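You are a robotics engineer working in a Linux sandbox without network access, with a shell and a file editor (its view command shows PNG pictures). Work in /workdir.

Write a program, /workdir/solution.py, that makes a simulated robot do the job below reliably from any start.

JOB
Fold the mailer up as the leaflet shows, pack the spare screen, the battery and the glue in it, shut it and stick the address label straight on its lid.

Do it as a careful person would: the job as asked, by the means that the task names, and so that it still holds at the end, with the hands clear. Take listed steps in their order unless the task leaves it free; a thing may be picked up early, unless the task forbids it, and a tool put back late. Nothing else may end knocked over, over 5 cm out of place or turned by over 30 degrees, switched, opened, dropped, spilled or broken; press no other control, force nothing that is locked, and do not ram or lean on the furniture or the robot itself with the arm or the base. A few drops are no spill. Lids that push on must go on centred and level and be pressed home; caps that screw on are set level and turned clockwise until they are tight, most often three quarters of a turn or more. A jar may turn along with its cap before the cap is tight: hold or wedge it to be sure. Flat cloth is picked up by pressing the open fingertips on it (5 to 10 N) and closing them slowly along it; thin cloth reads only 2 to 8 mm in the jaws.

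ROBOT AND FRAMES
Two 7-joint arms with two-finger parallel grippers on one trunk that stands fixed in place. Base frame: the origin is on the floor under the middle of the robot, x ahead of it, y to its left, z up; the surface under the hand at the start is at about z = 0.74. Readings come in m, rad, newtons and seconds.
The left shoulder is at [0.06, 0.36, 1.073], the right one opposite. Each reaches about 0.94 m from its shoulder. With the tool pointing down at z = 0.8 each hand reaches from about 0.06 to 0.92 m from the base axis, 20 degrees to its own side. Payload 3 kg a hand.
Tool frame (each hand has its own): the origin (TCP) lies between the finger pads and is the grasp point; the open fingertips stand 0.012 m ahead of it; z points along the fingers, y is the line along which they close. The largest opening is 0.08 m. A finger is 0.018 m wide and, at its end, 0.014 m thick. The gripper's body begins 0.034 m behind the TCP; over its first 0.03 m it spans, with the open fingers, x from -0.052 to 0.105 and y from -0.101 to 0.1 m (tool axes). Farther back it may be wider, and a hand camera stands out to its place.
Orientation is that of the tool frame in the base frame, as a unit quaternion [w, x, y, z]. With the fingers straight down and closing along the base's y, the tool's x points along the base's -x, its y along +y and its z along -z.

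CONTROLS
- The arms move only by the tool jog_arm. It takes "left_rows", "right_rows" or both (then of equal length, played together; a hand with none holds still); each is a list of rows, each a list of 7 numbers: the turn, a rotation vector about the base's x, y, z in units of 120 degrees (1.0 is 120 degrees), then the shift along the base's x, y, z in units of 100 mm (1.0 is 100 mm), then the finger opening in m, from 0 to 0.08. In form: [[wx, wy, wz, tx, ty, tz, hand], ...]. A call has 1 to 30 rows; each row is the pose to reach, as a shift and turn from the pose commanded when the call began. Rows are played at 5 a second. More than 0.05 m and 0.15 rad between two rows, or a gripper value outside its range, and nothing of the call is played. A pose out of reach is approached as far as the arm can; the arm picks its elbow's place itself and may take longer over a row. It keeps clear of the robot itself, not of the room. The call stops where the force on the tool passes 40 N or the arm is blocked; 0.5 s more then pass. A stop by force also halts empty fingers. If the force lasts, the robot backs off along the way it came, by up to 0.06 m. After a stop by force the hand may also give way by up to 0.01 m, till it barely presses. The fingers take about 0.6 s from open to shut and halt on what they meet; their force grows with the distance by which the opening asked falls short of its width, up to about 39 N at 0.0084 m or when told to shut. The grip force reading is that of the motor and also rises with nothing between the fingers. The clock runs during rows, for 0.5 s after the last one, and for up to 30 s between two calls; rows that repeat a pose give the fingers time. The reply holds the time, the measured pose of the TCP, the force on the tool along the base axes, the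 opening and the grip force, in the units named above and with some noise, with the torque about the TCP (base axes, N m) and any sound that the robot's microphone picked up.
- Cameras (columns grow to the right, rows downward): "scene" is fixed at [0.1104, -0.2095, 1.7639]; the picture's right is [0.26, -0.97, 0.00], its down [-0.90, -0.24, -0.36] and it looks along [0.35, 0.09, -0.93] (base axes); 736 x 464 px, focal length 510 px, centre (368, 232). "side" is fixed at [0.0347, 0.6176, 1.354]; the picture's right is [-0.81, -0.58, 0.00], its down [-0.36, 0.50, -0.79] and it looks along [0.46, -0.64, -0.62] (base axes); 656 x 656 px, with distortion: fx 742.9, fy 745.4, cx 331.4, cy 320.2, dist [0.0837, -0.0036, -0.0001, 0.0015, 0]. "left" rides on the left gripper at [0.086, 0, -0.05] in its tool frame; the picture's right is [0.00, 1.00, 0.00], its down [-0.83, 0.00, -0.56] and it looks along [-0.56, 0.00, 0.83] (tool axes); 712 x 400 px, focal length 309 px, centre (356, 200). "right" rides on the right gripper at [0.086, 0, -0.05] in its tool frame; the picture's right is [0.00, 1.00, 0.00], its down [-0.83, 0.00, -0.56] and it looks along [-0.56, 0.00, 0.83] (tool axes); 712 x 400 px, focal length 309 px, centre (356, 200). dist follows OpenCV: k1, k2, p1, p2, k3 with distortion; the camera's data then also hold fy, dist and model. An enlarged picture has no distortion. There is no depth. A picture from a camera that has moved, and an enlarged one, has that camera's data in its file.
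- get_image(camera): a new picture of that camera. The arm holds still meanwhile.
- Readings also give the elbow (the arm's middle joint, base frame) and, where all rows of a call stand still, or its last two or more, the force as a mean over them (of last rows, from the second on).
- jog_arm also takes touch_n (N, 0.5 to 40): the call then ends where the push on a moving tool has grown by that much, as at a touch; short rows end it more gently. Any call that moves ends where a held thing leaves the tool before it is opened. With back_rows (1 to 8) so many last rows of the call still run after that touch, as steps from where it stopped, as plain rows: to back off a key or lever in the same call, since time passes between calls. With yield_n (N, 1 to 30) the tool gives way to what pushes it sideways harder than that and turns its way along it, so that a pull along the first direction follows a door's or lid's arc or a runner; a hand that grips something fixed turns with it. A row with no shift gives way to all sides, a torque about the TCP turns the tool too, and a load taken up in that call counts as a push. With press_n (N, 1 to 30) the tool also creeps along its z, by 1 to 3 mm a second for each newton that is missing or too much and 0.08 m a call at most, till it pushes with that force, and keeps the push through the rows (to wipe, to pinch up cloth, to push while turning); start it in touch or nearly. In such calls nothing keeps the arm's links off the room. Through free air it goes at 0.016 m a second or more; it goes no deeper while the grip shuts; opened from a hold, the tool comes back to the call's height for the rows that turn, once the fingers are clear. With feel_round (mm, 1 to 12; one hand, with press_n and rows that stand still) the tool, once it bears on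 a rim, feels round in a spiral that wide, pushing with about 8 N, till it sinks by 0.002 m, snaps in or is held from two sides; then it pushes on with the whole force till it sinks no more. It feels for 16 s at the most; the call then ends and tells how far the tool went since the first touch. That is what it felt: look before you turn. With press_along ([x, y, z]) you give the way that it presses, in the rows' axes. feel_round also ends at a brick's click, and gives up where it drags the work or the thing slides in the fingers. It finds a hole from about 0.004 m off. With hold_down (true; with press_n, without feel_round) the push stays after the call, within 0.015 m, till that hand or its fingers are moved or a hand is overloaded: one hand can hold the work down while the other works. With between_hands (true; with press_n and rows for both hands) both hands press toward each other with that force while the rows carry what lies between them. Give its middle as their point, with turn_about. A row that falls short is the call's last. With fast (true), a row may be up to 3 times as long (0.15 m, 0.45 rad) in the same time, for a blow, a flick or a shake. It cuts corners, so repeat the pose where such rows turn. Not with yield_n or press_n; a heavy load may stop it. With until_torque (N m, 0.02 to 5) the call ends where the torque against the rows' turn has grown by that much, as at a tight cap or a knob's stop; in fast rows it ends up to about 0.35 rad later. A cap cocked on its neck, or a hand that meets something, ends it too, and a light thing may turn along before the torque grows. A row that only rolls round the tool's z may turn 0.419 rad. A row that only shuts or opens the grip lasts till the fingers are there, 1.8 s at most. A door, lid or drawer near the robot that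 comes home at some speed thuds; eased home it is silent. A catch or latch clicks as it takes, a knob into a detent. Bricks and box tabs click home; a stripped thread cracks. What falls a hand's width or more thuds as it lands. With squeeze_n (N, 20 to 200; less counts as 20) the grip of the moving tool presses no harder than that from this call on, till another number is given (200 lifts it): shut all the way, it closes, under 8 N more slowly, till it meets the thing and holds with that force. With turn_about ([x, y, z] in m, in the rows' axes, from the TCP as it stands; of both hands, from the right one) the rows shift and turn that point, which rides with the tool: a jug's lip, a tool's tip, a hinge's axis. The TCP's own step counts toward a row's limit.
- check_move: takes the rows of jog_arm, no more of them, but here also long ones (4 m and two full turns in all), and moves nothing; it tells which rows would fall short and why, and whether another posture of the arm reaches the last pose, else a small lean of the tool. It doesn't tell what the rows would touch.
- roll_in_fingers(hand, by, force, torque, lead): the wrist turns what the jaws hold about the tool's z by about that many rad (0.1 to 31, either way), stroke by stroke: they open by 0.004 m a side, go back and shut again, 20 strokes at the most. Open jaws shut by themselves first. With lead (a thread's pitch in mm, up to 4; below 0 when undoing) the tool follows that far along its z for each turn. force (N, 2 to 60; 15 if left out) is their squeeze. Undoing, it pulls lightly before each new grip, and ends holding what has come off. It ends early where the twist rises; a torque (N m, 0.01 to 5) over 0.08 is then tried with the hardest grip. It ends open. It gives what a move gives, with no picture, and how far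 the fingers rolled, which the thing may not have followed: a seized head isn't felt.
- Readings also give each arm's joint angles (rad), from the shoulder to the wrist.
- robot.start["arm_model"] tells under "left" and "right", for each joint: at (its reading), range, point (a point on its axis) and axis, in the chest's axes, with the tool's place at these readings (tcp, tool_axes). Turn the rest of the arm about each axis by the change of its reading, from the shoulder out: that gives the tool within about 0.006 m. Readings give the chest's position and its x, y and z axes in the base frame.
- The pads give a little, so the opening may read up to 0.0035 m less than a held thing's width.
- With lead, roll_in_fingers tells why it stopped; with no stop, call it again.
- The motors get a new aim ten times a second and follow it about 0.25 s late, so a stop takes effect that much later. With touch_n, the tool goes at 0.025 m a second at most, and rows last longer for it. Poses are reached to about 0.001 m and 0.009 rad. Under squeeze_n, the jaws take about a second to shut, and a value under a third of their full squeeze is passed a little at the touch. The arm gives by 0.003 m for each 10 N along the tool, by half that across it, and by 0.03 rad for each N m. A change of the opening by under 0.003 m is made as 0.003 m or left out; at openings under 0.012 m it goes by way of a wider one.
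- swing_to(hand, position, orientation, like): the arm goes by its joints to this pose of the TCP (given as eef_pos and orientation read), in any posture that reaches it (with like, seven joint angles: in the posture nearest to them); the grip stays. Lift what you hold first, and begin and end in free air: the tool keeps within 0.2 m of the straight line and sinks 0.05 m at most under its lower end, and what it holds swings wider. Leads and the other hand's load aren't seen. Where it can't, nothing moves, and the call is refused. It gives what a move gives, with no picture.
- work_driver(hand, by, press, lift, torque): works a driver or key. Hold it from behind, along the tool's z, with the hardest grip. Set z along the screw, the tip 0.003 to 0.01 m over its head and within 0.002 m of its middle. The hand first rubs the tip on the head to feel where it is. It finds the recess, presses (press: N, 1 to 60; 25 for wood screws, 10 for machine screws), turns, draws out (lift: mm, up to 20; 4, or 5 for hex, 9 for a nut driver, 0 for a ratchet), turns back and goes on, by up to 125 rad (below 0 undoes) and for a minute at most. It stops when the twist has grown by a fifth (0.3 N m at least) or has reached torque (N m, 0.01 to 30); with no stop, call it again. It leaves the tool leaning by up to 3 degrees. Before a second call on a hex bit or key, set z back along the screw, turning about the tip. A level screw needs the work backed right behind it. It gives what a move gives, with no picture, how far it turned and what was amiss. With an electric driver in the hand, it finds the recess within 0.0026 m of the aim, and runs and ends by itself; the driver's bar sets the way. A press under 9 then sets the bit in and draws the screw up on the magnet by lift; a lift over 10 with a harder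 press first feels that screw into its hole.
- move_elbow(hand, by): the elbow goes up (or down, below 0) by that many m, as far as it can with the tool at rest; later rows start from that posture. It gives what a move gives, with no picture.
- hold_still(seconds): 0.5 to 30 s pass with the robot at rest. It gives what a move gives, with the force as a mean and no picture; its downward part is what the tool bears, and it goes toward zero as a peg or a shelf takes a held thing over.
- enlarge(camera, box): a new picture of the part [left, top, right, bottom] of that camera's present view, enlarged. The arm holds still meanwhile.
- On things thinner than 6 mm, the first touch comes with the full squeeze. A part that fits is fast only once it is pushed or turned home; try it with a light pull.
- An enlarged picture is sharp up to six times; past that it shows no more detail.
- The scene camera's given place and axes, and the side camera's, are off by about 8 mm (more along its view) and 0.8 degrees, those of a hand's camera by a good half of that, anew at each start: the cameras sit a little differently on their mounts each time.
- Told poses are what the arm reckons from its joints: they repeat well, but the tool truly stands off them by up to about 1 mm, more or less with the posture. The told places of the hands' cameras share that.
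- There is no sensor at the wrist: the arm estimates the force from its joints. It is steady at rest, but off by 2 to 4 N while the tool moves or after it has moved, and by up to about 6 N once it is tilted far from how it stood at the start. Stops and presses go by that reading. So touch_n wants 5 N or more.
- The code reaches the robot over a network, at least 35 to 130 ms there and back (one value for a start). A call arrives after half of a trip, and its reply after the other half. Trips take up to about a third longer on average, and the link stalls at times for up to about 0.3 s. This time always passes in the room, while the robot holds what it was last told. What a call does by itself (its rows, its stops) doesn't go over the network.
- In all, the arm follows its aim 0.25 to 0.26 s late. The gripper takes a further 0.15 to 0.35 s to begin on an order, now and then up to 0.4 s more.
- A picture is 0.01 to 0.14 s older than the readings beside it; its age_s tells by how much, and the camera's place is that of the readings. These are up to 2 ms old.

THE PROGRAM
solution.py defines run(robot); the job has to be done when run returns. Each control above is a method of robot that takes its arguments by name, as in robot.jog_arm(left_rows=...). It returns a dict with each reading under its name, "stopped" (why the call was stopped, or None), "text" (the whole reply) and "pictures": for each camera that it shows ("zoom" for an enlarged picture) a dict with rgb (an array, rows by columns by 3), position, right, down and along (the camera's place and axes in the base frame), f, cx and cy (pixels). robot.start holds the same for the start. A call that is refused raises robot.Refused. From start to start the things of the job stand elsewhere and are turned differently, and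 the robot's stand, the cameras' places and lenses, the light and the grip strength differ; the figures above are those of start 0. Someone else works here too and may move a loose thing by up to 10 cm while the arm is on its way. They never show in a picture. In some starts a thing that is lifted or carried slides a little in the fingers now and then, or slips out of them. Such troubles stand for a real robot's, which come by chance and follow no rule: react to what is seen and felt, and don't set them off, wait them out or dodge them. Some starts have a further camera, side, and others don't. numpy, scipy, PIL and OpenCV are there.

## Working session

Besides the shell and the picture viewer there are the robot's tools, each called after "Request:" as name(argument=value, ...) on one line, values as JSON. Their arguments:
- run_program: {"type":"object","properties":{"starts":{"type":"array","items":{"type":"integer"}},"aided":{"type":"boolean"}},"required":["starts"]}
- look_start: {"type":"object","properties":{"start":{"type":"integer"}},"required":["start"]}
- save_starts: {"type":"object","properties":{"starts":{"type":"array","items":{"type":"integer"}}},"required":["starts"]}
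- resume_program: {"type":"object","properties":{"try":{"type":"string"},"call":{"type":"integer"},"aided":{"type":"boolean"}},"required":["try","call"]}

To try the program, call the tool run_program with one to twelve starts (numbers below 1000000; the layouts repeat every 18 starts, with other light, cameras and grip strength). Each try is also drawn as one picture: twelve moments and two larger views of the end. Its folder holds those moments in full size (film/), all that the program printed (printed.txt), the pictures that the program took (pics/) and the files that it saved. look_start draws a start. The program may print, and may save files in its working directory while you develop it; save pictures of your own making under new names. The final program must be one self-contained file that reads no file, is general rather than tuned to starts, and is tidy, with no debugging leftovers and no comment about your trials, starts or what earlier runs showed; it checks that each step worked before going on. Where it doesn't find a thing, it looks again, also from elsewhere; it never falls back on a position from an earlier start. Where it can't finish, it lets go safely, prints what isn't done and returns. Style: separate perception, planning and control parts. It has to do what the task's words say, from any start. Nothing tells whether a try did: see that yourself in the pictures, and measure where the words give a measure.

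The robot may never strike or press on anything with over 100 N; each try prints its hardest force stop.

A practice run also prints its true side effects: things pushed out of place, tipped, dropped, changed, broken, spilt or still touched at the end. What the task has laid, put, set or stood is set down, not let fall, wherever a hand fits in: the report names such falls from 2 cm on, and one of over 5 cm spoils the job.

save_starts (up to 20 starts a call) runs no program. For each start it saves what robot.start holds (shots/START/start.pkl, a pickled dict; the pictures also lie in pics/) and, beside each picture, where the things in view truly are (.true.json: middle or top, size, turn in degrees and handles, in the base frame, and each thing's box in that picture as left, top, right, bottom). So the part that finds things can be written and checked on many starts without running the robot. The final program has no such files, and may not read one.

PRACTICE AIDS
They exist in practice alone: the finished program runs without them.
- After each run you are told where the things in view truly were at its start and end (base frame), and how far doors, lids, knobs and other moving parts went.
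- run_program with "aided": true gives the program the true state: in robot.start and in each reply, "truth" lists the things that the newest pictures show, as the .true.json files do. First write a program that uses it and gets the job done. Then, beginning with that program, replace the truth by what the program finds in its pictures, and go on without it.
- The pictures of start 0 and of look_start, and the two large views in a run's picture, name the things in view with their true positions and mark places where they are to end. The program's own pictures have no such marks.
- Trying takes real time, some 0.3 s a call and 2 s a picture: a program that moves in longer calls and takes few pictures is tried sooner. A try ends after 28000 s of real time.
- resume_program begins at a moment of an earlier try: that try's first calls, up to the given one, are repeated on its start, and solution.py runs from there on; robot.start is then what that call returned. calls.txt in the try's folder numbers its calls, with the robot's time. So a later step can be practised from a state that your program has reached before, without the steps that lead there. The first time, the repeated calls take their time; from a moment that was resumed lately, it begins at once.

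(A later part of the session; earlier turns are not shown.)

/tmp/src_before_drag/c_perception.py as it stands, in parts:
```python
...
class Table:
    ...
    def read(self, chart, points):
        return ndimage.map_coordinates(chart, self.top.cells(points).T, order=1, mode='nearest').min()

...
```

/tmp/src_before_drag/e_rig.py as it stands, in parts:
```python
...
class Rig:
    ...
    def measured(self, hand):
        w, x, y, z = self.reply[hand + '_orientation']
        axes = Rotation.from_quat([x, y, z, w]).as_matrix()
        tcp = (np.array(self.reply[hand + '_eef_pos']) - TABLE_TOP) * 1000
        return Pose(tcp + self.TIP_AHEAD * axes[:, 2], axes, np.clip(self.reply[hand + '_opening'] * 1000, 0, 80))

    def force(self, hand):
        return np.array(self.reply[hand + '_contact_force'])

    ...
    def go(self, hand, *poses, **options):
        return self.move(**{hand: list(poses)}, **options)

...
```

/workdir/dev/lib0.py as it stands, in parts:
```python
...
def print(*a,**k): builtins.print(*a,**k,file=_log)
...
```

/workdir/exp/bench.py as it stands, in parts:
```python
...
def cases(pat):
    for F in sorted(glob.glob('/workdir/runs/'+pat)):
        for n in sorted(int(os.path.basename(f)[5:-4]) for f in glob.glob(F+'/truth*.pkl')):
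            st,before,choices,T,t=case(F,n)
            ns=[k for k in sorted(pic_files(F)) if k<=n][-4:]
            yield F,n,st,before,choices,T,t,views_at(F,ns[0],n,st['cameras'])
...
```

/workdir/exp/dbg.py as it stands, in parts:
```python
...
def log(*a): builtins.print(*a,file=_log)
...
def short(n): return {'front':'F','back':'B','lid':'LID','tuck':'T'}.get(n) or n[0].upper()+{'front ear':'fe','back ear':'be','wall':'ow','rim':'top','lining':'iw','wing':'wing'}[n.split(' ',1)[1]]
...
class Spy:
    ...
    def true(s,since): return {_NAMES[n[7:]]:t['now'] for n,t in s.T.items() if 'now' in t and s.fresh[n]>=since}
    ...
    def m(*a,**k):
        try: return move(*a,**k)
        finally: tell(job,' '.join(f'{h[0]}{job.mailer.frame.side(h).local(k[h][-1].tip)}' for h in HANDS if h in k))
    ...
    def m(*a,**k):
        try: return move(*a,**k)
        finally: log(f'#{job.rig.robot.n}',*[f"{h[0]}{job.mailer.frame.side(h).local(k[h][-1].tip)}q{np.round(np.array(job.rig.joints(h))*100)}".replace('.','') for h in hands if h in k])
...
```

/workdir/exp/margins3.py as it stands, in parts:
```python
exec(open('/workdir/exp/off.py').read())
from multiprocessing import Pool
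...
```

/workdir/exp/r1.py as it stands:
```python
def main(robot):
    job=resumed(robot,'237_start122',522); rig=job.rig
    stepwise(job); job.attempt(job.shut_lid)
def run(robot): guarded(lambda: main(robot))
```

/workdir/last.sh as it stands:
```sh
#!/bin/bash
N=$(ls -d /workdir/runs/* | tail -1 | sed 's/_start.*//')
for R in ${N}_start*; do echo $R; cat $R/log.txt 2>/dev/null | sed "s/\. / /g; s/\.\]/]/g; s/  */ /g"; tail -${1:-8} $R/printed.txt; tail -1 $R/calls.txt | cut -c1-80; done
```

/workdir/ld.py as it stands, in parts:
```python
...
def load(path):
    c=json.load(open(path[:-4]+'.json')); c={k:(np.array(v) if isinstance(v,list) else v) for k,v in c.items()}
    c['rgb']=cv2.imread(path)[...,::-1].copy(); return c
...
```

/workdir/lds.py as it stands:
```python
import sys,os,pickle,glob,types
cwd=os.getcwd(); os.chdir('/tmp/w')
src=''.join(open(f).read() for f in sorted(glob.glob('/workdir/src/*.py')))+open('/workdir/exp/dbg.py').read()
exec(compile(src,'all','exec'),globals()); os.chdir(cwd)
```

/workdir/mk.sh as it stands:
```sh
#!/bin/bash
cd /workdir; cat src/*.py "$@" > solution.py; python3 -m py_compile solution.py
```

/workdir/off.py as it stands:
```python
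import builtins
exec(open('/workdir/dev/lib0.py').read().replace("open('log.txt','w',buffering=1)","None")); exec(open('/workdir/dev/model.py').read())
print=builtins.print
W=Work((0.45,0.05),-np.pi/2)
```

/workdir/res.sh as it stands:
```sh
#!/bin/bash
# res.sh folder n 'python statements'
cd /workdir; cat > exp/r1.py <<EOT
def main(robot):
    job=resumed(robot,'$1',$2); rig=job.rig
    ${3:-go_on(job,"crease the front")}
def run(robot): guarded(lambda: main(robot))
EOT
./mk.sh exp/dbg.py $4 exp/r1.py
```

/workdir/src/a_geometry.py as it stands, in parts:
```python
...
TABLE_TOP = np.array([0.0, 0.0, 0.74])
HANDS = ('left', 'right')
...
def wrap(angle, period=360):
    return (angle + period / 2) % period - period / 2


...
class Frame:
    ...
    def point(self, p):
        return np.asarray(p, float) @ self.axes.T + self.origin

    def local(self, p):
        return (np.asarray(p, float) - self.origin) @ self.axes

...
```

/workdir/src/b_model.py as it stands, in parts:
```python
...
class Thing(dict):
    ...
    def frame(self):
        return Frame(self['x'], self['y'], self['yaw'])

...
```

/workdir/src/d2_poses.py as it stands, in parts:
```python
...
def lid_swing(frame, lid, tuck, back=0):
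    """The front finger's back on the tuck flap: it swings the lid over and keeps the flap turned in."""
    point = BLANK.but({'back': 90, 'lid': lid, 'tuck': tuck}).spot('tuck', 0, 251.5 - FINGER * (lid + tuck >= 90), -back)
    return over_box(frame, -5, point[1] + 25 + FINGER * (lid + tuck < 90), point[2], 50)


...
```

```bash
cd /workdir; cat src/c_perception.py
```

```text
# ======================================================================================================
# Perception
# ======================================================================================================

def chroma(rgb):
    """How red against blue, how green against both and how bright each pixel is, in logarithms."""
    red, green, blue = np.log(cv2.GaussianBlur(rgb.astype(np.float32), (0, 0), 0.8) + 4).transpose(2, 0, 1)
    return np.dstack([red - blue, green - (red + blue) / 2, green])


def sample(image, pixels):
    flat = pixels.reshape(-1, pixels.shape[-2], 2).astype(np.float32)
    return cv2.remap(image.astype(np.float32), flat, None, cv2.INTER_LINEAR).reshape(pixels.shape[:-1])


def fill_hull(canvas, pixels):
    return cv2.fillConvexPoly(canvas, cv2.convexHull(np.round(pixels * 8).astype(np.int32)), 1, shift=3)


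class Camera:
    """What is learnt of a camera: how it is turned and shifted on its mount, and how it shows the table."""

    def __init__(self):
        self.mount = np.zeros(6)
        self.table_colour = None


class View:
    """A hand's picture, with its pixels sorted by colour. Colours are judged against that of the table."""

    def __init__(self, picture, camera, hand):
        self.camera, self.rgb = camera, picture['rgb']
        self.position = (np.array(picture['position']) - TABLE_TOP) * 1000
        self.axes = np.c_[picture['right'], picture['down'], picture['along']]
        self.focal, self.centre = picture['f'], vec(picture['cx'], picture['cy']) - 0.5
        colour = chroma(self.rgb)
        if camera.table_colour is None:
            camera.table_colour = self.commonest_colour(colour)
        red, green, bright = (colour - camera.table_colour).transpose(2, 0, 1)
        ground = (red > -0.17) & (red < 0.13) & (abs(green) < 0.05)
        table = ground & (red < 0.13 + 0.3 * bright)
        neutral = (red > 0.13) & ((red < 0.47) | (self.rgb[..., 2] > 250))
        headroom = np.log(259) - camera.table_colour[2]
        masks = {'table': table,
                 'ground': ground,
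                 'card': (red > 0.5) & (red < 1.05) & (green > 0.015) & (bright > -1.2) & ~neutral,
                 'orange': (red > 0.8) & (green < 0.015),
                 'blue': red < -0.19,
                 'white': neutral & (bright > min(0.2, headroom - 0.3)),
                 'pale': neutral & (red > 0.2) & (bright > -0.25),
                 'dark': (red > -0.1) & (red < 0.45) & (bright < -0.35) & ~table,
                 'any': True}
        self.clear = self.cover(fingers(hand)) == 0
        self.masks = {name: mask & self.clear for name, mask in masks.items()}
        self.warmth = self.rgb[..., 0] - np.exp(camera.table_colour[0]) * self.rgb[..., 2]
        self.evidence = cv2.resize(self.masks['card'].astype(np.float32) - self.masks['table'], None, fx=0.5, fy=0.5,
                                   interpolation=cv2.INTER_AREA)

    def contrast(self, colour):
        """A level that falls at the edge of a thing of that colour, and what lies inside and outside that edge."""
        masks = self.masks
        if colour == 'paper':
            return self.rgb[..., 2], masks['white'], ~masks['white'] & self.clear
        if colour == 'card':
            return self.warmth, masks['card'], masks['table']
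        return self.warmth * (-1 if colour == 'blue' else 1), ~masks['ground'] & ~masks['card'] & self.clear, masks['ground']

    def commonest_colour(self, colour):
        grid = np.array(list(itertools.product(np.arange(400, 750, 8), np.arange(-550, 550, 8), [0])))
        pixels = np.round(self.project(grid)).astype(int)
        pixels = pixels[self.within(pixels)]
        seen = colour[pixels[:, 1], pixels[:, 0]]
        counts, bins = np.histogram(seen[:, 0], np.arange(-1.2, 0.22, 0.04))
        peak = bins[np.convolve(counts, [1, 2, 3, 2, 1], 'same').argmax()] + 0.02
        return np.median(seen[abs(seen[:, 0] - peak) < 0.15], axis=0)

    def project(self, points):
        mount = self.camera.mount
        local = ((points - self.position) @ self.axes - mount[3:]) @ turn(mount[:3])
        return self.centre + self.focal * local[..., :2] / np.maximum(local[..., 2:], 10)

    def within(self, pixels, margin=0):
        return ((pixels >= margin) & (pixels <= vec(*self.rgb.shape[1::-1]) - 1 - margin)).all(axis=-1)

    def cover(self, solids, scale=1.0):
        """The pixels that convex solids cover."""
        canvas = np.zeros([int(n * scale) for n in self.rgb.shape[:2]], np.uint8)
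        for corners in solids:
            fill_hull(canvas, (self.project(corners) + 0.5) * scale - 0.5)
        return canvas


class TopView:
    """The views laid over one another, as seen from straight above on a level plane."""
    CELL = 3.0
    CORNER = vec(100, -850)
    SHAPE = (320, 570)

    def __init__(self, views, height=0.0):
        self.points = np.dstack([*(np.indices(self.SHAPE) * self.CELL + self.CORNER[:, None, None]),
                                 np.full(self.SHAPE, height)])
        self.views = [(view, view.project(self.points)) for view in views]

    def seen(self, colour):
        """1 where any view shows that colour."""
        return np.max([sample(view.masks[colour], pixels) for view, pixels in self.views], axis=0)

    def cells(self, points):
        return (np.asarray(points)[..., :2] - self.CORNER) / self.CELL

    def draw(self, thing, canvas, cells):
        for corners in thing.solids():
            fill_hull(canvas, cells(corners)[:, ::-1])
        return canvas

    def match(self, parts, inside, around, yaws, allowed=None):
        """The place at which a shape covers the most of `inside` and has the most of `around` round it."""
        reach = max(norm(corner) for part in parts.values() for corner in part.corners)
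        half = int(reach / self.CELL) + 7
        best = (-np.inf, None)
        for yaw in yaws:
            shape = self.draw(Thing(parts, dict(x=0, y=0, yaw=yaw)), np.zeros((2 * half + 1,) * 2, np.uint8),
                              lambda points: points[:, :2] / self.CELL + half)
            distance = ndimage.distance_transform_edt(1 - shape)
            ring = (distance > 1.5) & (distance < 5)
            score = sum(cv2.filter2D(image, -1, (kernel / kernel.sum()).astype(np.float32), borderType=0)
                        for image, kernel in ((inside, shape), (around, ring))) / 2
            if allowed is not None:
                score[~allowed] = -np.inf
            cell = np.unravel_index(score.argmax(), score.shape)
            if score[cell] > best[0]:
                best = (score[cell], Thing(parts, dict(zip(('x', 'y', 'yaw'), (*self.points[cell][:2], yaw)))))
        return best


class Edges:
    """Points on the outline of a thing in a view, and where the picture has its edge near each of them."""

    def __init__(self, thing, view, colour, reach):
        self.view = view
        places = thing.placed()
        names = np.concatenate([[name] * len(part.edge) for name, part in thing.parts.items()] * 2)
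        local = np.vstack([part.edge for part in thing.parts.values()] * 2)
        rise = np.concatenate([[part.height] * len(part.edge) for part in thing.parts.values()] * 2)[:, None] * EZ
        tangent = np.vstack([part.tangent * way for way in (1, -1) for part in thing.parts.values()])
        self.names = names
        low, high, ahead = (self.pixels(places, points) for points in (local, local + rise, local + tangent))
        normal = (ahead - low) @ np.array([[0, -1], [1, 0]])
        normal /= np.linalg.norm(normal, axis=1, keepdims=True) + 1e-9
        upper = ((high - low) * normal).sum(axis=1, keepdims=True) > 0
        local, pixels = local + rise * upper, np.where(upper, high, low)
        covered = sample(view.cover(thing.solids(), 2.0), (self.across(pixels, normal, vec(1.3, 2.5, 4)) + 0.25) * 2)
        keep = (covered.max(axis=1) < 0.4) & view.within(pixels, 4)
        self.expected = int(keep.sum())
        offset, found = self.search(pixels[keep], normal[keep], colour, reach) if self.expected else ([], [])
        keep = np.flatnonzero(keep)[found]
        self.names, self.local, self.normal = names[keep], local[keep], normal[keep]
        self.target = pixels[keep] + normal[keep] * np.array(offset)[found, None]

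    def pixels(self, places, local):
        points = np.zeros_like(local)
        for name, (axes, origin) in places.items():
            mine = self.names == name
            points[mine] = local[mine] @ axes.T + origin
        return self.view.project(points)

    @staticmethod
    def across(pixels, normal, offsets):
        return pixels[:, None] + normal[:, None] * offsets[:, None]

    def search(self, pixels, normal, colour, reach):
        """Finds, along each normal, the step from the thing's colour to that of its ground."""
        offsets = np.arange(-reach - 3, reach + 3.1, 0.5)
        line = self.across(pixels, normal, offsets)
        level, inner, outer = (sample(image, line) for image in self.view.contrast(colour))
        fall = (level[:, 4:-8] - level[:, 8:-4]) * (inner[:, :-12] + inner[:, 3:-9] > 0.9) * (outer[:, 12:] > 0.5)
        best = (fall / (1 + (offsets[6:-6] / reach) ** 2)).argmax(axis=1)
        rows = np.arange(len(best))
        window = level[rows[:, None], best[:, None] + np.arange(13)]
        slope = np.maximum(window[:, :-1] - window[:, 1:], 0) ** 2 + 1e-9
        offset = offsets[best] + 0.25 + 0.5 * (slope @ np.arange(12)) / slope.sum(axis=1)
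        return offset, fall[rows, best] > 4

    def misfit(self, places):
        return ((self.pixels(places, self.local) - self.target) * self.normal).sum(axis=1)


def refine(thing, views, doubt, colour='card', cameras=(), reaches=(10, 6, 3, 3)):
    """Fits the outline of a thing to the views.

    doubt names the unknowns of the thing and tells how far off each may be. The mounts of the given cameras
    are fitted along with them. Returns the thing and the share of its outline that the pictures bear out.
    """
    keys = list(doubt)
    spread = vec(*doubt.values(), *[0.4, 0.4, 0.4, 4, 4, 4] * len(cameras))
    prior = vec(*[thing[key] for key in keys], *[0] * (6 * len(cameras)))
    values = np.concatenate([prior[:len(keys)], *[camera.mount for camera in cameras]])

    def apply(values):
        for camera, mount in zip(cameras, values[len(keys):].reshape(-1, 6)):
            camera.mount = mount.copy()
        return thing.but(dict(zip(keys, values)))

    def misfit(values):
        places = apply(values).placed()
        return np.concatenate([found.misfit(places) for found in edges])

    for reach in reaches:
        edges = [Edges(apply(values), view, colour, reach) for view in views]
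        error = misfit(values)
        slopes = np.array([(misfit(values + step) - error) / 0.01 for step in np.eye(len(values)) * 0.01]).T
        change = np.zeros(len(values))
        for _ in range(6):
            weights = 1 / (1 + ((error + slopes @ change) / (reach / 5)) ** 2) / (reach / 3) ** 2
            change = np.linalg.solve((slopes.T * weights) @ slopes + np.diag(spread ** -2),
                                     (prior - values) / spread ** 2 - (slopes.T * weights) @ error)
        values = values + change
    share = (abs(misfit(values)) < 1.5).sum() / max(1, sum(found.expected for found in edges))
    return apply(values), share


def find_blank(views):
    top = TopView(views, CARD)
    card, table = top.seen('card'), top.seen('table')
    score, blank = top.match(PANELS, card - table, table - card, range(-180, 180, 4))
    return blank if score > 0.6 else None


def filling(thing, views, colour):
    """The share of a thing's silhouettes that shows a colour."""
    covers = [(view, view.cover(thing.solids()) > 0) for view in views]
    return (sum(view.masks[colour][cover].sum() for view, cover in covers)
            / max(1, sum(view.clear[cover].sum() for view, cover in covers)))


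def track(mailer, views, choices):
    """Finds the mailer again. Each of the choices lists the ways in which some of its creases may now stand."""
    unsure = {name for options in choices for option in options for name in option}

    def merit(guess):
        solids = guess.solids()
        return (sum((view.cover(solids, 0.5) * view.evidence).sum() for view in views)
                - 0.2 * sum(abs(guess[name] - mailer[name]) for name in unsure))

    def shifts(guess, step):
        return [guess.but({key: guess[key] + way * step * scale}) for way in (1, -1)
                for key, scale in (('x', 1), ('y', 1), ('yaw', 0.4))]

    for best in [mailer] + shifts(mailer, 110):
        for steps in ((32, 16, 8, 4), (8, 4)):
            for step in steps:
                while (near := max([best] + shifts(best, step), key=merit)) is not best:
                    best = near
            for options in choices:
                best = max([best, *map(best.but, options)], key=merit)
        doubt = {name: 4 if name in unsure else 1.5 for name, part in PANELS.items()
                 if part.parent and (name in unsure or abs(best[name]) > 3)}
        best, _ = refine(best, views, dict(doubt, x=10, y=10, yaw=3), reaches=(8, 5, 3, 3))
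        if filling(best, views, 'card') > 0.6 and filling(best, views, 'table') < 0.04:
            return best
    return None


def surprises(mailer):
    """The ways in which the large panels may have been knocked about."""
    return [[{name: mailer[name] + change} for change in range(-75, 76, 15)]
            for name in ('back', 'lid', 'tuck', 'front', 'left wing', 'right wing')]


def find_item(name, views, table=None, near=None, least=0.55):
    """Finds one of the things to be packed: anywhere, on the free part of the table, or there within 150 mm of a place.

    Much else is pale too, so that colour counts the more against a match where it runs on past the outline.
    """
    length, width, height = ITEM_SIZES[name]
    colour, top = ITEM_COLOURS[name], TopView(views, height)
    other = np.maximum(top.seen('card'), ndimage.grey_opening(top.seen('ground'), size=5))
    own = top.seen(colour) * (1 - other)
    allowed = None if table is None else (table.free > 0) & (table.inward > -20)
    if near is not None:
        allowed &= np.linalg.norm(top.points - near.frame.origin, axis=2) < 150
    around = other - own * (3 if colour == 'pale' else 1)
    score, item = top.match(block(length, width, height), own - other, around, range(0, 180, 6), allowed)
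    if score < least:
        return None
    return refine(item, views, dict(x=6, y=6, yaw=5), colour, reaches=(6, 4, 3) if near is None else (16, 8, 4, 3))[0]


def find_label(views):
    """Finds the label on its feeder. Its free end points along the -y of its frame."""
    top = TopView(views, FEEDER_HEIGHT)
    white, dark, table = top.seen('white'), top.seen('dark'), top.seen('table')
    allowed = ndimage.uniform_filter(table, 80) > 0.4
    score, label = top.match(LABEL, white - table, dark - white, range(0, 180, 6), allowed)
    if score < 0.4:
        return None

    def darkness_behind(guess):
        points = guess.frame.point([(x, y, 0) for x in range(-45, 46, 9) for y in range(52, 90, 6)])
        return sample(dark - table, top.cells(points)[None, :, ::-1]).mean()

    label = max((label.but({'z': FEEDER_HEIGHT, 'yaw': label['yaw'] - half}) for half in (0, 180)), key=darkness_behind)
    return refine(label, views, dict(x=6, y=6, yaw=5), 'paper', reaches=(6, 4, 3))[0]


def find_laid_label(parts, frame, height, views):
    """Finds the label, or a part of it, near the middle of the lid."""
    def fit(y):
        guess = Thing(parts, dict(z=height)).at(Frame(*frame.point((0, y, 0))[:2], frame.yaw))
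        return refine(guess, views, dict(x=15, y=15, yaw=8), 'paper', reaches=(14, 8, 4, 3))

    label, share = max(map(fit, (0, -10, 10)), key=lambda result: result[1])
    return label if share > 0.3 and filling(label, views, 'white') > 0.5 else None


class Table:
    """The front and left edges of the table, and the fixed things that stand on it."""

    def __init__(self, views, loose, feeder):
        self.top = top = TopView(views)
        covered = self.distance_from(loose) < 15
        bare = ndimage.binary_opening(top.seen('table') > 0.5, iterations=2)
        patches, _ = ndimage.label(bare | covered)
        bare &= patches == np.bincount(patches[patches > 0]).argmax()
        x, y = top.points[..., 0], top.points[..., 1]
        front = self.edge(x, y, bare & (abs(y) < 450), covered)
        left = self.edge(-y.T[::-1], x.T[::-1], (bare & (front > 20) & (front < 350)).T[::-1], covered.T[::-1])
        self.inward = np.minimum(front, left[::-1].T)
        blocked = ndimage.binary_opening((self.inward > 15) & ~bare & ~covered & (top.seen('any') > 0.5), iterations=4)
        self.free = self.signed_distance(blocked | (self.distance_from([feeder]) < 0))

    @staticmethod
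    def edge(depth, along, bare, covered):
        """How far each cell lies behind the line at which the bare table begins, going down the columns."""
        columns = np.flatnonzero(bare.any(axis=0))
        first = bare[:, columns].argmax(axis=0)
        plain = ~covered[np.maximum(first - 3, 0), columns]
        cells = first[plain], columns[plain]
        slope, offset = stats.siegelslopes(depth[cells], along[cells])
        return depth - offset - slope * along

    def signed_distance(self, mask):
        return (ndimage.distance_transform_edt(~mask) - ndimage.distance_transform_edt(mask)) * self.top.CELL

    def distance_from(self, things):
        """A chart of the distance from the things."""
        canvas = np.zeros(self.top.SHAPE, np.uint8)
        for thing in things:
            self.top.draw(thing, canvas, self.top.cells)
        return self.signed_distance(canvas > 0)

    def read(self, chart, points):
        return ndimage.map_coordinates(chart, self.top.cells(points).T, order=1, mode='nearest').min()

    def room(self, points):
        """The least distance of the points from a fixed thing."""
        return self.read(self.free, points)

    def support(self, points):
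        """The least distance by which the points lie inside the table's edge."""
        return self.read(self.inward, points)
```

```bash
cd /workdir; for s in 237_start122 237_start121 223_start103; do echo $s; grep -n -A14 "shut_lid" runs/$s/log.txt | head -30 | cut -c1-260; done; sed -n 520,535p runs/237_start122/calls.txt | cut -c1-300
```

```text
237_start122
57:#522 shut_lid
58-  #527 STOP stopped in row 4 (right hand): the force on the tool passed its limit at 40 N (the readings are from after the stop); the commande
59-#547 look 494,45,-94 s0.89 err 2,-0,0 LID=52(51) T=61(23) Rwing=97(91) |F19
60-#547 carry_by_tuck
61-  #549 ["right hand out of reach, approached as far as the arm can: row 16 (row 16: the arm would meet the robot's body; short by 0.016 m and 0.07 rad)"]
62-#549 withdraw
63-  #551 ["right hand out of reach, approached as far as the arm can: row 3 (row 3: the arm would meet the robot's body; short by 0.015 m and 0.0 rad)"]
64-#561 look 494,45,-94 s0.90 err 2,-0,0 T=61(23) Rwing=97(91) |F7 lim(0.0, 'rq2#549')
65-#561 carry_by_tuck
66-  #563 ["right hand out of reach, approached as far as the arm can: row 16 (row 16: the arm would meet the robot's body; short by 0.015 m and 0.07 rad)"]
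67-#563 withdraw
68-  #565 ["right hand out of reach, approached as far as the arm can: row 3 (row 3: the arm would meet the robot's body; short by 0.011 m and 0.0 rad)"]
69-#575 look 494,45,-94 s0.90 err 2,-0,0 T=60(23) Rwing=98(91) |F6 lim(0.0, 'rq2#563')
70-#575 carry_by_tuck
71-  #577 ["right hand out of reach, approached as far as the arm can: row 16 (row 16: the arm would meet the robot's body; short by 0.013 m and 0.052 rad)"]
237_start121
68:#593 shut_lid
69-  #598 STOP stopped in row 7 (left hand): the force on the tool passed its limit at 40 N (the readings are from after the stop); the commanded
70-#598 withdraw
71-#610 look 468,97,-89 s0.74 err 2,2,0 LID=5(7) T=68(70) Rbe=96(89) |F17
72:#610 shut_lid
73-  #615 STOP stopped in row 4 (left hand): the held thing left the tool; the commanded pose is now the measured one
74-#634 look 468,99,-89 s0.92 err 2,2,0 LID=86(92) T=89(88) Rbe=96(89) |F21
75-#634 stick_label
76-#634 peel_label
77-laid [-1.  3.] 0.2
78-#677 look 469,98,-89 s0.71 err 2,1,0 LID=86(92) Rbe=96(89) |F17
79-laid [-1.  2.] -0.6
80-#677 press_label
81-#696 look 470,98,-89 s0.71 err 2,2,0 LID=86(92) Rbe=96(89) |F4
223_start103
59:#522 shut_lid
60-  #527 STOP stopped in row 7 (left hand): the force on the tool passed its limit at 40 N (the readings are from after the stop); the commanded
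61-#527 withdraw
62-#539 look 483,93,-88 s0.77 err 1,0,-0 LID=5(8) T=68(70) |F12
63:#539 shut_lid
64-#562 look 483,95,-88 s0.93 err 1,0,0 LID=86(92) T=89(88) |F21
65-#562 stick_label
66-#562 peel_label
67-laid [1. 0.] 0.4
68-#605 look 483,95,-88 s0.72 err 1,0,0 LID=86(92) |F15
69-laid [-0. -1.] 0.5
70-#605 press_label
71-#624 look 481,95,-88 s0.73 err 2,1,0 LID=86(92) |F4
520 1144.6 s get_image
521 1144.7 s get_image
522 1147.2 s jog_arm
523 1150.1 s jog_arm
524 1151.9 s jog_arm
525 1155.9 s jog_arm
526 1162.5 s jog_arm
527 1163.8 s jog_arm
528 1165.0 s jog_arm
529 1166.9 s jog_arm
530 1168.7 s jog_arm
531 1184.3 s hold_still
532 1186.3 s jog_arm
533 1187.8 s jog_arm
534 1190.6 s jog_arm
535 1192.0 s jog_arm
```

```bash
cd /workdir; cat > exp/x1.py <<'EOT'
def snap(job,*cams):
    for c in cams:
        try: job.rig.robot.get_image(camera=c)
        except Exception as e: log('no',c)
def zoom(job,cam,half=90):
    r=job.rig.robot.start['pictures'].get(cam) if 'pictures' in job.rig.robot.start else None
    try: p=job.rig.robot.get_image(camera=cam)['pictures'][cam]
    except Exception as e: log('no',cam); return
    P=job.mailer.frame.point((0,0,70))/1000+TABLE_TOP-np.array(p['position'])
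    u=p['cx']+p['f']*(P@p['right'])/(P@p['along']); v=p['cy']+p['f']*(P@p['down'])/(P@p['along'])
    job.rig.robot.enlarge(camera=cam,box=[int(u-half),int(v-half),int(u+half),int(v+half)])
EOT
./res.sh 237_start121 593 "tell(job,'at'); snap(job,'left','right'); zoom(job,'scene',70); zoom(job,'side',130); tell(job,'at'); log(job.mailer.frame.local(rig.measured('left').tip), dict(job.mailer))" exp/x1.py; sed -n 593,600p runs/237_start121/calls.txt
```

```text
593 1273.7 s jog_arm
594 1276.6 s jog_arm
595 1278.4 s jog_arm
596 1282.0 s jog_arm
597 1288.5 s jog_arm
598 1290.6 s jog_arm
599 1293.2 s jog_arm
600 1296.1 s jog_arm
```

Request:
resume_program(try="237_start121", call=597, aided=true)

```text
start 121: the program ran to its end; ended at 1290 s after 7 calls; force stops 0; side effects: order mailer flap is still touched; order mailer right side is still touched; picture: runs/239_start121/film.png
truly, at the start (base frame, m): mailer middle [0.496, 0.03, 0.741], turned 63.0 degrees; spare screen middle [0.421, 0.281, 0.748], turned -41.0 degrees; mailer inside top [0.493, 0.032, 0.743], turned 63.0 degrees; battery middle [0.619, 0.418, 0.748], turned -107.0 degrees; glue middle [0.695, 0.252, 0.749], turned -63.0 degrees; address label middle [0.508, -0.359, 0.815], turned -72.0 degrees; mailer left front ear middle [0.518, -0.101, 0.741], turned to -0.0 degrees (shut 90.0, open 0.0); mailer front wall middle [0.568, -0.007, 0.741], turned to 0.0 degrees (shut 90.0, open 0.0); mailer left outer wall middle [0.441, -0.077, 0.741], turned to -0.0 degrees (shut 90.0, open 0.0); mailer left wall top middle [0.424, -0.109, 0.741], turned to -0.0 degrees (shut 90.0, open 0.0); mailer left inner wall middle [0.408, -0.14, 0.741], turned to -0.0 degrees (shut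 90.0, open 0.0); label feeder middle [0.547, -0.347, 0.777], turned -72.0 degrees; mailer left back ear middle [0.376, -0.027, 0.741], turned to 0.0 degrees (shut 90.0, open 0.0); mailer right back ear middle [0.474, 0.162, 0.741], turned to 0.0 degrees (shut 90.0, open 0.0); mailer right lid wing middle [0.399, 0.194, 0.741], turned to 0.0 degrees (shut 90.0, open 0.0); mailer right front ear middle [0.616, 0.088, 0.741], turned to -0.0 degrees (shut 90.0, open 0.0)
truly, at the end (base frame, m): mailer middle [0.47, 0.094, 0.741], turned -90.0 degrees; spare screen middle [0.471, 0.097, 0.751], turned -89.0 degrees; mailer inside top [0.474, 0.094, 0.743], turned -90.0 degrees; battery middle [0.473, 0.096, 0.767], turned -90.0 degrees; glue middle [0.473, 0.094, 0.784], turned -90.0 degrees; address label middle [0.508, -0.359, 0.815], turned -72.0 degrees; mailer tuck flap middle [0.46, 0.094, 0.871], turned to 113.2 degrees (shut 90.0, open 0.0); mailer right wall top middle [0.47, 0.01, 0.806], turned to 91.0 degrees (shut 90.0, open 0.0); mailer right lid wing middle [0.478, 0.016, 0.839], turned to 85.5 degrees (shut 90.0, open 0.0); mailer lid middle [0.499, 0.094, 0.85], turned to 24.2 degrees (shut 90.0, open 0.0); mailer right outer wall middle [0.47, 0.006, 0.774], turned to 90.4 degrees (shut 90.0, open 0.0); mailer right inner wall middle [0.47, 0.014, 0.775], turned to 88.4 degrees (shut 90.0, open 0.0); mailer left lid wing middle [0.478, 0.171, 0.839], turned to 92.2 degrees (shut 90.0, open 0.0); mailer left wall top middle [0.47, 0.18, 0.806], turned to 91.1 degrees (shut 90.0, open 0.0); mailer back wall middle [0.519, 0.094, 0.774], turned to 90.1 degrees (shut 90.0, open 0.0); mailer front wall middle [0.421, 0.095, 0.774], turned to 89.8 degrees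 (shut 90.0, open 0.0)
truly, parts that move: mailer left front ear turns from 90 (shut) to 0 (open) degrees: -0 at the start, -54.8 to 151.7 on the way, 89.4 at the end; mailer front wall turns from 90 (shut) to 0 (open) degrees: 0 at the start, 0 to 151.4 on the way, 89.8 at the end; mailer left outer wall turns from 90 (shut) to 0 (open) degrees: -0 at the start, -0.3 to 90.5 on the way, 89.6 at the end; mailer left wall top turns from 90 (shut) to 0 (open) degrees: -0 at the start, -0.8 to 92.7 on the way, 91.1 at the end; mailer left inner wall turns from 90 (shut) to 0 (open) degrees: -0 at the start, -0 to 140.7 on the way, 88.2 at the end; mailer left back ear turns from 90 (shut) to 0 (open) degrees: 0 at the start, -38 to 146.5 on the way, 89.4 at the end; mailer right back ear turns from 90 (shut) to 0 (open) degrees: 0 at the start, -38 to 147.9 on the way, 90 at the end; mailer right lid wing turns from 90 (shut) to 0 (open) degrees: 0 at the start, 0 to 148.6 on the way, 85.5 at the end
```

```bash
cd /workdir; ./last.sh 3 | cut -c1-900; ls runs/$(ls runs | grep -E '^[0-9]' | tail -1)/pics | tail
```

```text
/workdir/runs/239_start121
#594 at re[0 0 0]F[ 7 -4 15]o60.0g0 box[ 1 -2 1]y-0t0 T=113 Rtop=91 Rwing=86 LID=24 Row=90 Riw=88 Rbe=90 Rfe=90 Lwing=92 Ltop=91 
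#600 at re[0 0 0]F[ 7 -4 15]o60.0g0 box[ 1 -2 1]y-0t0 T=113 Rtop=91 Rwing=86 LID=24 Row=90 Riw=88 Lwing=92 Ltop=91 B=90 F=90 
[ -5 1 121] {'front': np.float64(89.15073719660771), 'back': np.float64(91.46045665755446), 'lid': np.float64(-63.023951032924884), 'tuck': np.float64(58.59934608740774), 'left wall': np.float64(90.2739580708365), 'left rim': np.float64(90.26477498538154), 'left lining': np.float64(90.0), 'left front ear': np.float64(89.99956309510611), 'left back ear': np.float64(89.66190810693728), 'left wing': np.float64(97.08587909905403), 'right wall': np.float64(89.077402722983), 'right rim': np.float64(90.51015521982939), 'right lining': np.float64(90.0), 'right front ear': np.float64(86.50024696480206), 'right back ear': np.float64(95.81012702651978), 'right wing': np.float64(88.80253989049027), 'x': np.float64(472.2528511631782), 'y': np.float64(94.94177009730049), 'yaw': np.float64(-89.93382318722745)}
604 1290.0 s enlarge
660_right.json
660_right.png
661_scene.json
661_scene.png
662_zoom.json
662_zoom.png
663_side.json
663_side.png
664_zoom.json
664_zoom.png
```

```bash
cd /workdir; python3 - <<'EOT'
from PIL import Image
d='runs/239_start121/pics/'
ims=[Image.open(d+n).convert('RGB') for n in('662_zoom.png','664_zoom.png','660_right.png')]
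print([i.size for i in ims])
W=Image.new('RGB',(1300,1050))
W.paste(ims[0].resize((650,650)),(0,0));W.paste(ims[1].resize((650,650)),(650,0));W.paste(ims[2],(0,650));W.save('/tmp/m.png')
EOT
```

```text
[(736, 464), (656, 656), (712, 400)]
```

View /tmp/m.png

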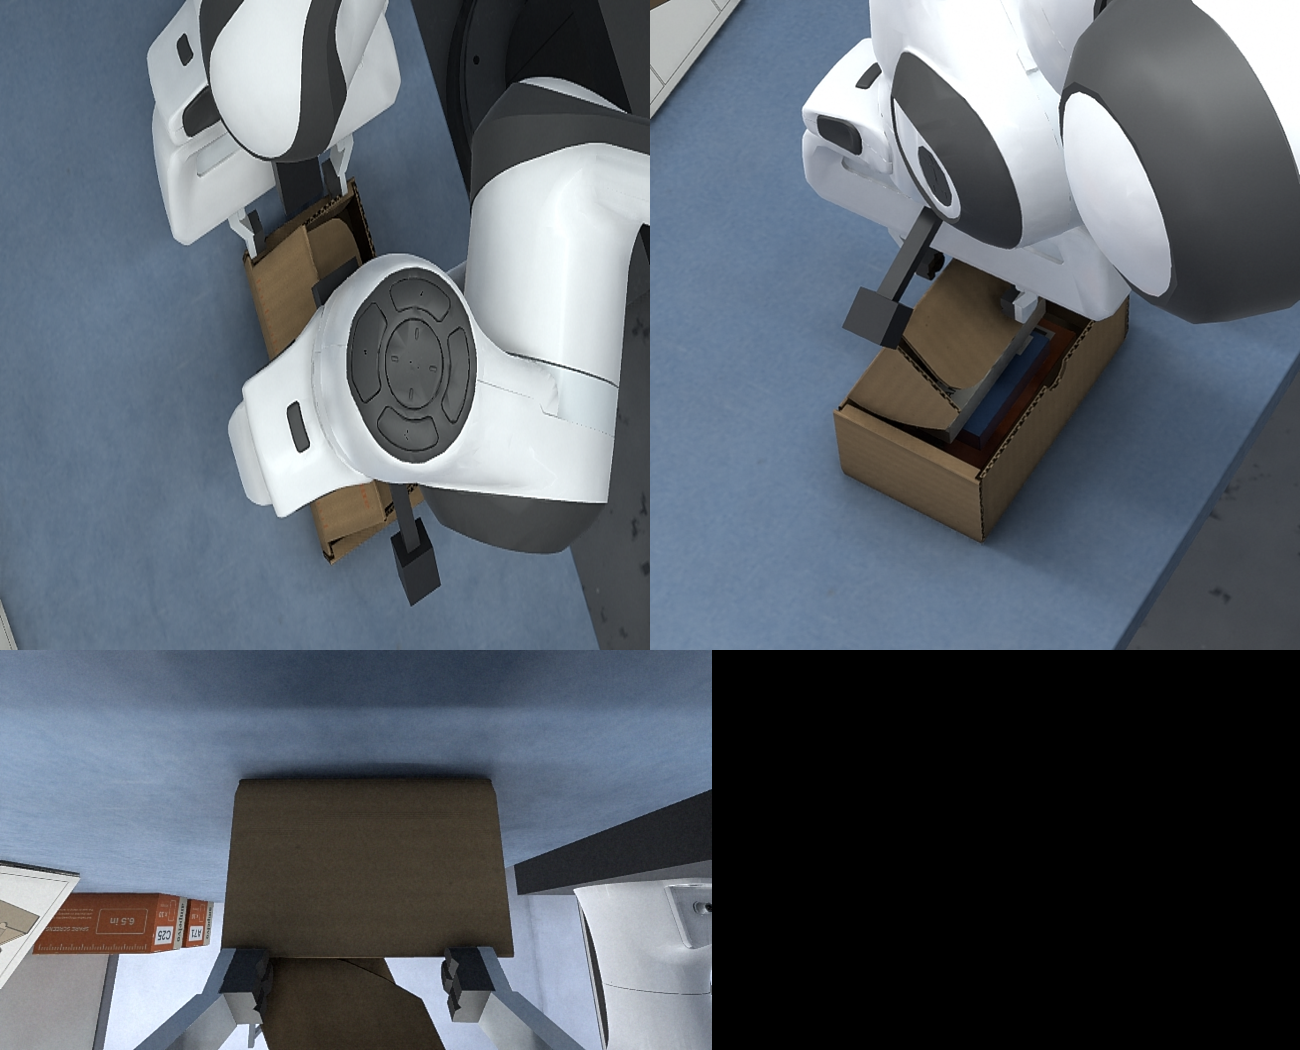

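```bash
cd /workdir; cat >> exp/x1.py <<'EOT'
def tell2(job,tag=''):
    rig=job.rig; spy=rig.robot; f=job.mailer.frame; t=spy.T['mailer']
    log(f'#{spy.n}',tag,*[f'{h[0]}{f.local(rig.measured(h).tip)}F{f.axes.T@rig.force(h)}' for h in HANDS],
        f"box{f.local(np.array(t['centre'])*1000-(0,0,740))}y{wrap(t['yaw']-f.yaw):.0f}t{t['tilt']}",' '.join(f'{short(k)}={v:.0f}' for k,v in spy.true(spy.n).items() if k in('lid','tuck','left wing','right wing','back','right rim','right wall')),f'gap{spy.gap}' if spy.gap[0]<60 else ''); spy.gap=(999,'')
def slow_swing(job,a,b,d=2):
    rig,frame=job.rig,job.mailer.frame
    lids, tucks = (-63, -45, -20, 0, 25, 45, 53, 60), (61, 80, 90, 95, 105, 115, 118, 115)
    for lid in range(a,b+1,d):
        try: rig.go('left',lid_swing(frame, lid, np.interp(lid, lids, tucks)))
        finally: tell2(job,lid)
EOT
./res.sh 237_start121 593 "tell2(job,'at'); slow_swing(job,24,50)" exp/x1.py
```

```text
(no output)
```

Request:
resume_program(try="237_start121", call=597, aided=true)

```text
start 121: the program ran to its end; ended at 1300 s after 15 calls; force stops 0; side effects: order mailer lid is still touched; order mailer flap is still touched; order mailer right side is still touched; picture: runs/240_start121/film.png
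truly, at the start (base frame, m): mailer middle [0.496, 0.03, 0.741], turned 63.0 degrees; spare screen middle [0.421, 0.281, 0.748], turned -41.0 degrees; mailer inside top [0.493, 0.032, 0.743], turned 63.0 degrees; battery middle [0.619, 0.418, 0.748], turned -107.0 degrees; glue middle [0.695, 0.252, 0.749], turned -63.0 degrees; address label middle [0.508, -0.359, 0.815], turned -72.0 degrees; mailer left front ear middle [0.518, -0.101, 0.741], turned to -0.0 degrees (shut 90.0, open 0.0); mailer front wall middle [0.568, -0.007, 0.741], turned to 0.0 degrees (shut 90.0, open 0.0); mailer left outer wall middle [0.441, -0.077, 0.741], turned to -0.0 degrees (shut 90.0, open 0.0); mailer left wall top middle [0.424, -0.109, 0.741], turned to -0.0 degrees (shut 90.0, open 0.0); mailer left inner wall middle [0.408, -0.14, 0.741], turned to -0.0 degrees (shut 90.0, open 0.0); label feeder middle [0.547, -0.347, 0.777], turned -72.0 degrees; mailer left back ear middle [0.376, -0.027, 0.741], turned to 0.0 degrees (shut 90.0, open 0.0); mailer right back ear middle [0.474, 0.162, 0.741], turned to 0.0 degrees (shut 90.0, open 0.0); mailer right lid wing middle [0.399, 0.194, 0.741], turned to 0.0 degrees (shut 90.0, open 0.0); mailer right front ear middle [0.616, 0.088, 0.741], turned to -0.0 degrees (shut 90.0, open 0.0)
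truly, at the end (base frame, m): mailer middle [0.47, 0.095, 0.741], turned -90.0 degrees; spare screen middle [0.471, 0.097, 0.751], turned -89.0 degrees; mailer inside top [0.474, 0.095, 0.743], turned -90.0 degrees; battery middle [0.473, 0.096, 0.767], turned -90.0 degrees; glue middle [0.473, 0.095, 0.784], turned -90.0 degrees; address label middle [0.508, -0.359, 0.815], turned -72.0 degrees; mailer right wall top middle [0.47, 0.01, 0.806], turned to 94.0 degrees (shut 90.0, open 0.0); mailer tuck flap middle [0.447, 0.095, 0.851], turned to 120.0 degrees (shut 90.0, open 0.0); mailer right lid wing middle [0.47, 0.017, 0.827], turned to 88.9 degrees (shut 90.0, open 0.0); mailer lid middle [0.488, 0.095, 0.843], turned to 39.9 degrees (shut 90.0, open 0.0); mailer right outer wall middle [0.47, 0.007, 0.774], turned to 90.4 degrees (shut 90.0, open 0.0); mailer right inner wall middle [0.47, 0.013, 0.774], turned to 86.3 degrees (shut 90.0, open 0.0); mailer left lid wing middle [0.47, 0.171, 0.827], turned to 92.1 degrees (shut 90.0, open 0.0); mailer front wall middle [0.421, 0.095, 0.774], turned to 89.8 degrees (shut 90.0, open 0.0); mailer left wall top middle [0.47, 0.18, 0.806], turned to 91.1 degrees (shut 90.0, open 0.0); mailer back wall middle [0.519, 0.095, 0.774], turned to 90.4 degrees (shut 90.0, open 0.0)
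truly, parts that move: mailer left front ear turns from 90 (shut) to 0 (open) degrees: -0 at the start, -0 to -0 on the way, -0 at the end; mailer front wall turns from 90 (shut) to 0 (open) degrees: 0 at the start, 0 to 89.8 on the way, 89.8 at the end; mailer left outer wall turns from 90 (shut) to 0 (open) degrees: -0 at the start, -0 to -0 on the way, -0 at the end; mailer left wall top turns from 90 (shut) to 0 (open) degrees: -0 at the start, -0 to 91.1 on the way, 91.1 at the end; mailer left inner wall turns from 90 (shut) to 0 (open) degrees: -0 at the start, -0 to -0 on the way, -0 at the end; mailer left back ear turns from 90 (shut) to 0 (open) degrees: 0 at the start, 0 to 0 on the way, 0 at the end; mailer right back ear turns from 90 (shut) to 0 (open) degrees: 0 at the start, 0 to 0 on the way, 0 at the end; mailer right lid wing turns from 90 (shut) to 0 (open) degrees: 0 at the start, 0 to 88.9 on the way, 88.9 at the end
```

```bash
cd /workdir; ./last.sh 3 | cut -c1-300
```

```text
/workdir/runs/240_start121
#594 at l[ -5 1 121]F[ 0 -2 4] r[88 1 68]F[ 7 -4 15] box[ 1 -2 1]y-0t0 T=113 Rtop=91 Rwing=86 LID=24 Row=90 Lwing=92 B=90 
#595 24 l[ -5 11 135]F[-3 -2 3] r[88 1 68]F[ 7 -5 15] box[ 1 -2 1]y-0t0 T=110 Rtop=91 Rwing=86 LID=13 Row=90 Lwing=92 B=90 
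#596 26 l[ -5 10 133]F[ 0 -1 3] r[88 1 68]F[ 7 -4 15] box[-0 -2 1]y-0t0 T=111 Rtop=91 Rwing=86 LID=15 Row=90 Lwing=92 B=90 
#597 28 l[ -5 8 131]F[-1 -0 3] r[88 1 68]F[ 7 -4 15] box[-0 -2 1]y-0t0 T=111 Rtop=91 Rwing=86 LID=17 Row=90 Lwing=92 B=90 
#598 30 l[ -5 6 128]F[-1 -1 3] r[88 1 68]F[ 8 -4 15] box[-0 -2 1]y-0t0 T=112 Rtop=91 Rwing=86 LID=19 Row=90 Lwing=92 B=90 gap(59, 'l7/blade#598')
#599 32 l[ -5 4 125]F[-0 -2 3] r[88 1 68]F[ 8 -4 15] box[-0 -2 1]y-0t0 T=113 Rtop=91 Rwing=86 LID=21 Row=90 Lwing=92 B=90 
#600 34 l[ -5 2 122]F[-1 -2 3] r[87 1 68]F[ 8 -4 15] box[-0 -2 1]y-0t0 T=114 Rtop=91 Rwing=86 LID=23 Row=90 Lwing=92 B=90 
#601 36 l[ -5 0 119]F[-1 -1 2] r[87 1 68]F[ 8 -4 15] box[-0 -2 1]y-0t0 T=114 Rtop=91 Rwing=86 LID=24 Row=90 Lwing=92 B=90 
#602 38 l[ -5 -0 117]F[-0 1 4] r[87 1 68]F[ 7 -4 15] box[-0 -2 1]y-0t0 T=115 Rtop=91 Rwing=86 LID=25 Row=90 Lwing=92 B=90 
#603 40 l[ -5 -0 116]F[-1 0 6] r[87 1 68]F[ 8 -4 15] box[-0 -2 1]y-0t0 T=116 Rtop=92 Rwing=86 LID=26 Row=90 Lwing=92 B=90 
#604 42 l[ -5 -1 113]F[-3 1 7] r[87 1 68]F[ 7 -4 15] box[-0 -2 1]y-0t0 T=117 Rtop=94 Rwing=86 LID=26 Row=90 Lwing=92 B=90 
#605 44 l[ -5 -1 112]F[-2 3 11] r[87 1 68]F[ 8 -4 15] box[-0 -2 1]y-0t0 T=118 Rtop=94 Rwing=86 LID=27 Row=90 Lwing=92 B=90 
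#606 46 l[ -5 -5 106]F[-2 -1 4] r[87 1 68]F[ 7 -4 15] box[-0 -2 1]y-0t0 T=118 Rtop=94 Rwing=89 LID=35 Row=90 Lwing=92 B=90 
#607 48 l[ -5 -5 104]F[-2 -1 6] r[87 1 68]F[ 7 -4 15] box[-0 -2 1]y-0t0 T=118 Rtop=94 Rwing=89 LID=37 Row=90 Lwing=92 B=90 
#608 50 l[ -5 -5 100]F[-1 -1 6] r[87 1 68]F[ 7 -4 15] box[-0 -2 1]y-0t0 T=120 Rtop=94 Rwing=89 LID=40 Row=90 Lwing=92 B=90 
612 1300.2 s jog_arm
```

```bash
cd /workdir; cat exp/off.py | head -30; cat > /tmp/w.py <<'EOT'
exec(open('/workdir/exp/off.py').read())
import glob,re,sys
for d in sorted(glob.glob('/workdir/runs/223_*')+glob.glob('/workdir/runs/237_*')):
    out=[]
    for f in sorted(glob.glob(d+'/truth*.pkl'),key=lambda f:int(re.findall(r'(\d+)\.pkl',f)[0])):
        b,c,T,t=pickle.load(open(f,'rb')); m=pickle.load(open(f.replace('truth','state'),'rb'))['mailer']
        if m['left wing']>60 and m['lid']<0: out.append('%.0f/%.0f(%.0f/%.0f)'%(T.get('left wing',-1),T.get('right wing',-1),m['left wing'],m['right wing']))
    print(d[-12:],*out)
EOT
python3 /tmp/w.py
```

```text
exec(open('/workdir/lds.py').read())
import json
from PIL import Image
def pic(path):
    d=json.load(open(path[:-3]+'json')); d['rgb']=np.array(Image.open(path).convert('RGB')); return d
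def load_table(f):
    t=Table.__new__(Table); t.top=TopView([]); d=np.load(f); t.free,t.inward=d['free'].astype(float),d['inward'].astype(float); return t
def from_pics(folder,k):
    cams={h:Camera() for h in HANDS}; views=[]
    for f in sorted(glob.glob(folder+'/pics/*.png'))[:12]:
        n,h=os.path.basename(f)[:-4].split('_')
        if h in HANDS and 0<int(n)<=7:
            p=pic(f); A=np.c_[p['right'],p['down'],p['along']]@np.linalg.inv(np.c_[(0,1,0),(-.83,0,-.56),(-.56,0,.83)])
            tip=(np.array(p['position'])-TABLE_TOP)*1000-A@vec(86,0,-62); views.append(View(p,cams[h],Pose(tip,A,80)))
    m=find_blank(views); m,_=refine(m,views,dict(x=20,y=20,yaw=5)); items={n:find_item(n,views) for n in ITEM_SIZES}; label=find_label(views)
    t=Table(views,[m,*items.values()],Thing(FEEDER,label))
    os.makedirs(f'/workdir/lay/{k}',exist_ok=True); np.savez_compressed(f'/workdir/lay/{k}/table.npz',free=t.free.astype('f2'),inward=t.inward.astype('f2'))
    pickle.dump(dict(mailer=m,items=items,label=label),open(f'/workdir/lay/{k}/state.pkl','wb'))
def layout(k):
    s=pickle.load(open(f'/workdir/lay/{k}/state.pkl','rb')); s['table']=load_table(f'/workdir/lay/{k}/table.npz'); return types.SimpleNamespace(**s)
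def layouts(): return sorted(int(k) for k in os.listdir('/workdir/lay'))
def draw(t,things,tag=''):
    im=np.full(t.free.shape+(3,),(90,120,170),np.uint8); im[t.inward<0]=40; im[t.free<0]=(230,230,230)
    for th,c in things:
        if isinstance(th,np.ndarray): im[th]=(im[th]*0.6+np.array(c)*0.4); continue
        for p in t.top.cells(th.outline()).round().astype(int):
            if 0<=p[0]<im.shape[0] and 0<=p[1]<im.shape[1]: im[p[0],p[1]]=c
    im=np.ascontiguousarray(im[20:290,60:540][::-1,::-1]); cv2.putText(im,str(tag),(5,20),0,0.7,(255,255,0),2); return im
def sheet(ims,cols=3,f='/tmp/m.png'):
    ims=ims+[ims[0]*0]*(-len(ims)%cols); Image.fromarray(np.vstack([np.hstack(ims[i:i+cols]) for i in range(0,len(ims),cols)])).save(f)
223_start100 91/0(95/0) 90/88(95/92) 90/88(94/92) 90/88(94/92) 90/88(94/92)
223_start101 92/0(96/0) 92/90(96/92) 92/90(96/92) 92/90(96/92) 92/90(96/92)
223_start102 89/0(94/0) 89/88(93/92) 89/88(93/92) 89/88(93/92) 89/88(93/92)
223_start103 90/0(94/0) 90/85(94/88) 90/85(94/88) 90/85(94/88) 90/85(94/88)
223_start104 89/0(91/0) 89/91(91/95) 89/91(91/95) 89/91(91/94) 89/91(91/94)
223_start105
223_start106 90/0(94/0) 90/91(93/96) 90/91(92/96) 90/91(92/96) 90/91(92/96)
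223_start107 89/0(92/0) 89/91(92/96) 89/91(91/95) 89/91(91/95) 89/91(91/95)
223_start108
223_start109 89/0(93/0) 89/92(93/96) 89/92(92/96) 89/92(92/96) 89/92(93/97)
/223_start98 89/0(92/0) 89/90(91/94) 89/90(91/94) 89/90(91/94) 89/90(90/94)
/223_start99 89/0(94/0) 89/90(93/94) 89/90(93/94) 89/90(93/94) 89/90(93/94) 89/90(93/93) 89/90(94/94) 89/90(93/94)
237_start116 89/0(94/0) 89/31(94/31) 88/89(93/92) 88/89(93/92) 88/89(93/92) 88/89(93/92)
237_start117 90/0(95/0) 90/90(95/93) 90/90(95/92) 90/90(94/93) 90/90(94/92)
237_start118 89/0(92/0) 89/88(91/93) 89/88(91/93) 89/88(91/93) 89/88(91/92)
237_start119 91/0(95/0) 91/89(95/92) 91/89(95/92) 91/89(94/92) 91/89(95/92) 91/89(94/93)
237_start120 89/0(93/0) 89/90(93/94) 89/90(93/93) 89/90(93/93) 89/90(93/93)
237_start121 92/0(98/0) 92/86(98/89) 92/86(97/89) 92/86(97/89) 92/86(97/89)
237_start122 91/0(93/0) 91/91(93/96) 91/91(92/96) 91/91(92/96) 91/91(92/96)
237_start123 91/0(92/0) 90/92(91/98) 90/92(90/98) 90/92(90/98) 90/92(91/97)
237_start124 90/0(94/0) 90/90(93/95) 90/90(93/95) 90/90(92/94) 90/90(92/95)
237_start125 92/0(94/0) 91/90(93/95) 91/90(93/96) 91/90(93/96) 91/90(92/95)
237_start126 90/0(93/0) 89/91(92/97) 89/91(92/97) 89/91(92/97) 89/91(92/97)
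237_start127 90/0(93/0) 90/91(93/95) 90/91(93/96) 90/91(93/96) 90/91(93/96)
```

```bash
cd /workdir; grep -B1 "#522 shut_lid" runs/237_start122/log.txt | cut -c1-200; ./res.sh 237_start122 522 "tell2(job,'at'); snap(job,'right'); zoom(job,'scene',70); zoom(job,'side',130); slow_swing(job,38,52)" exp/x1.py
```

```text
#522 look 480,40,-91 s0.75 err 1,-1,-0 Rwing=96(91) |F7 in 0.13,0.11,0.73
#522 shut_lid
```

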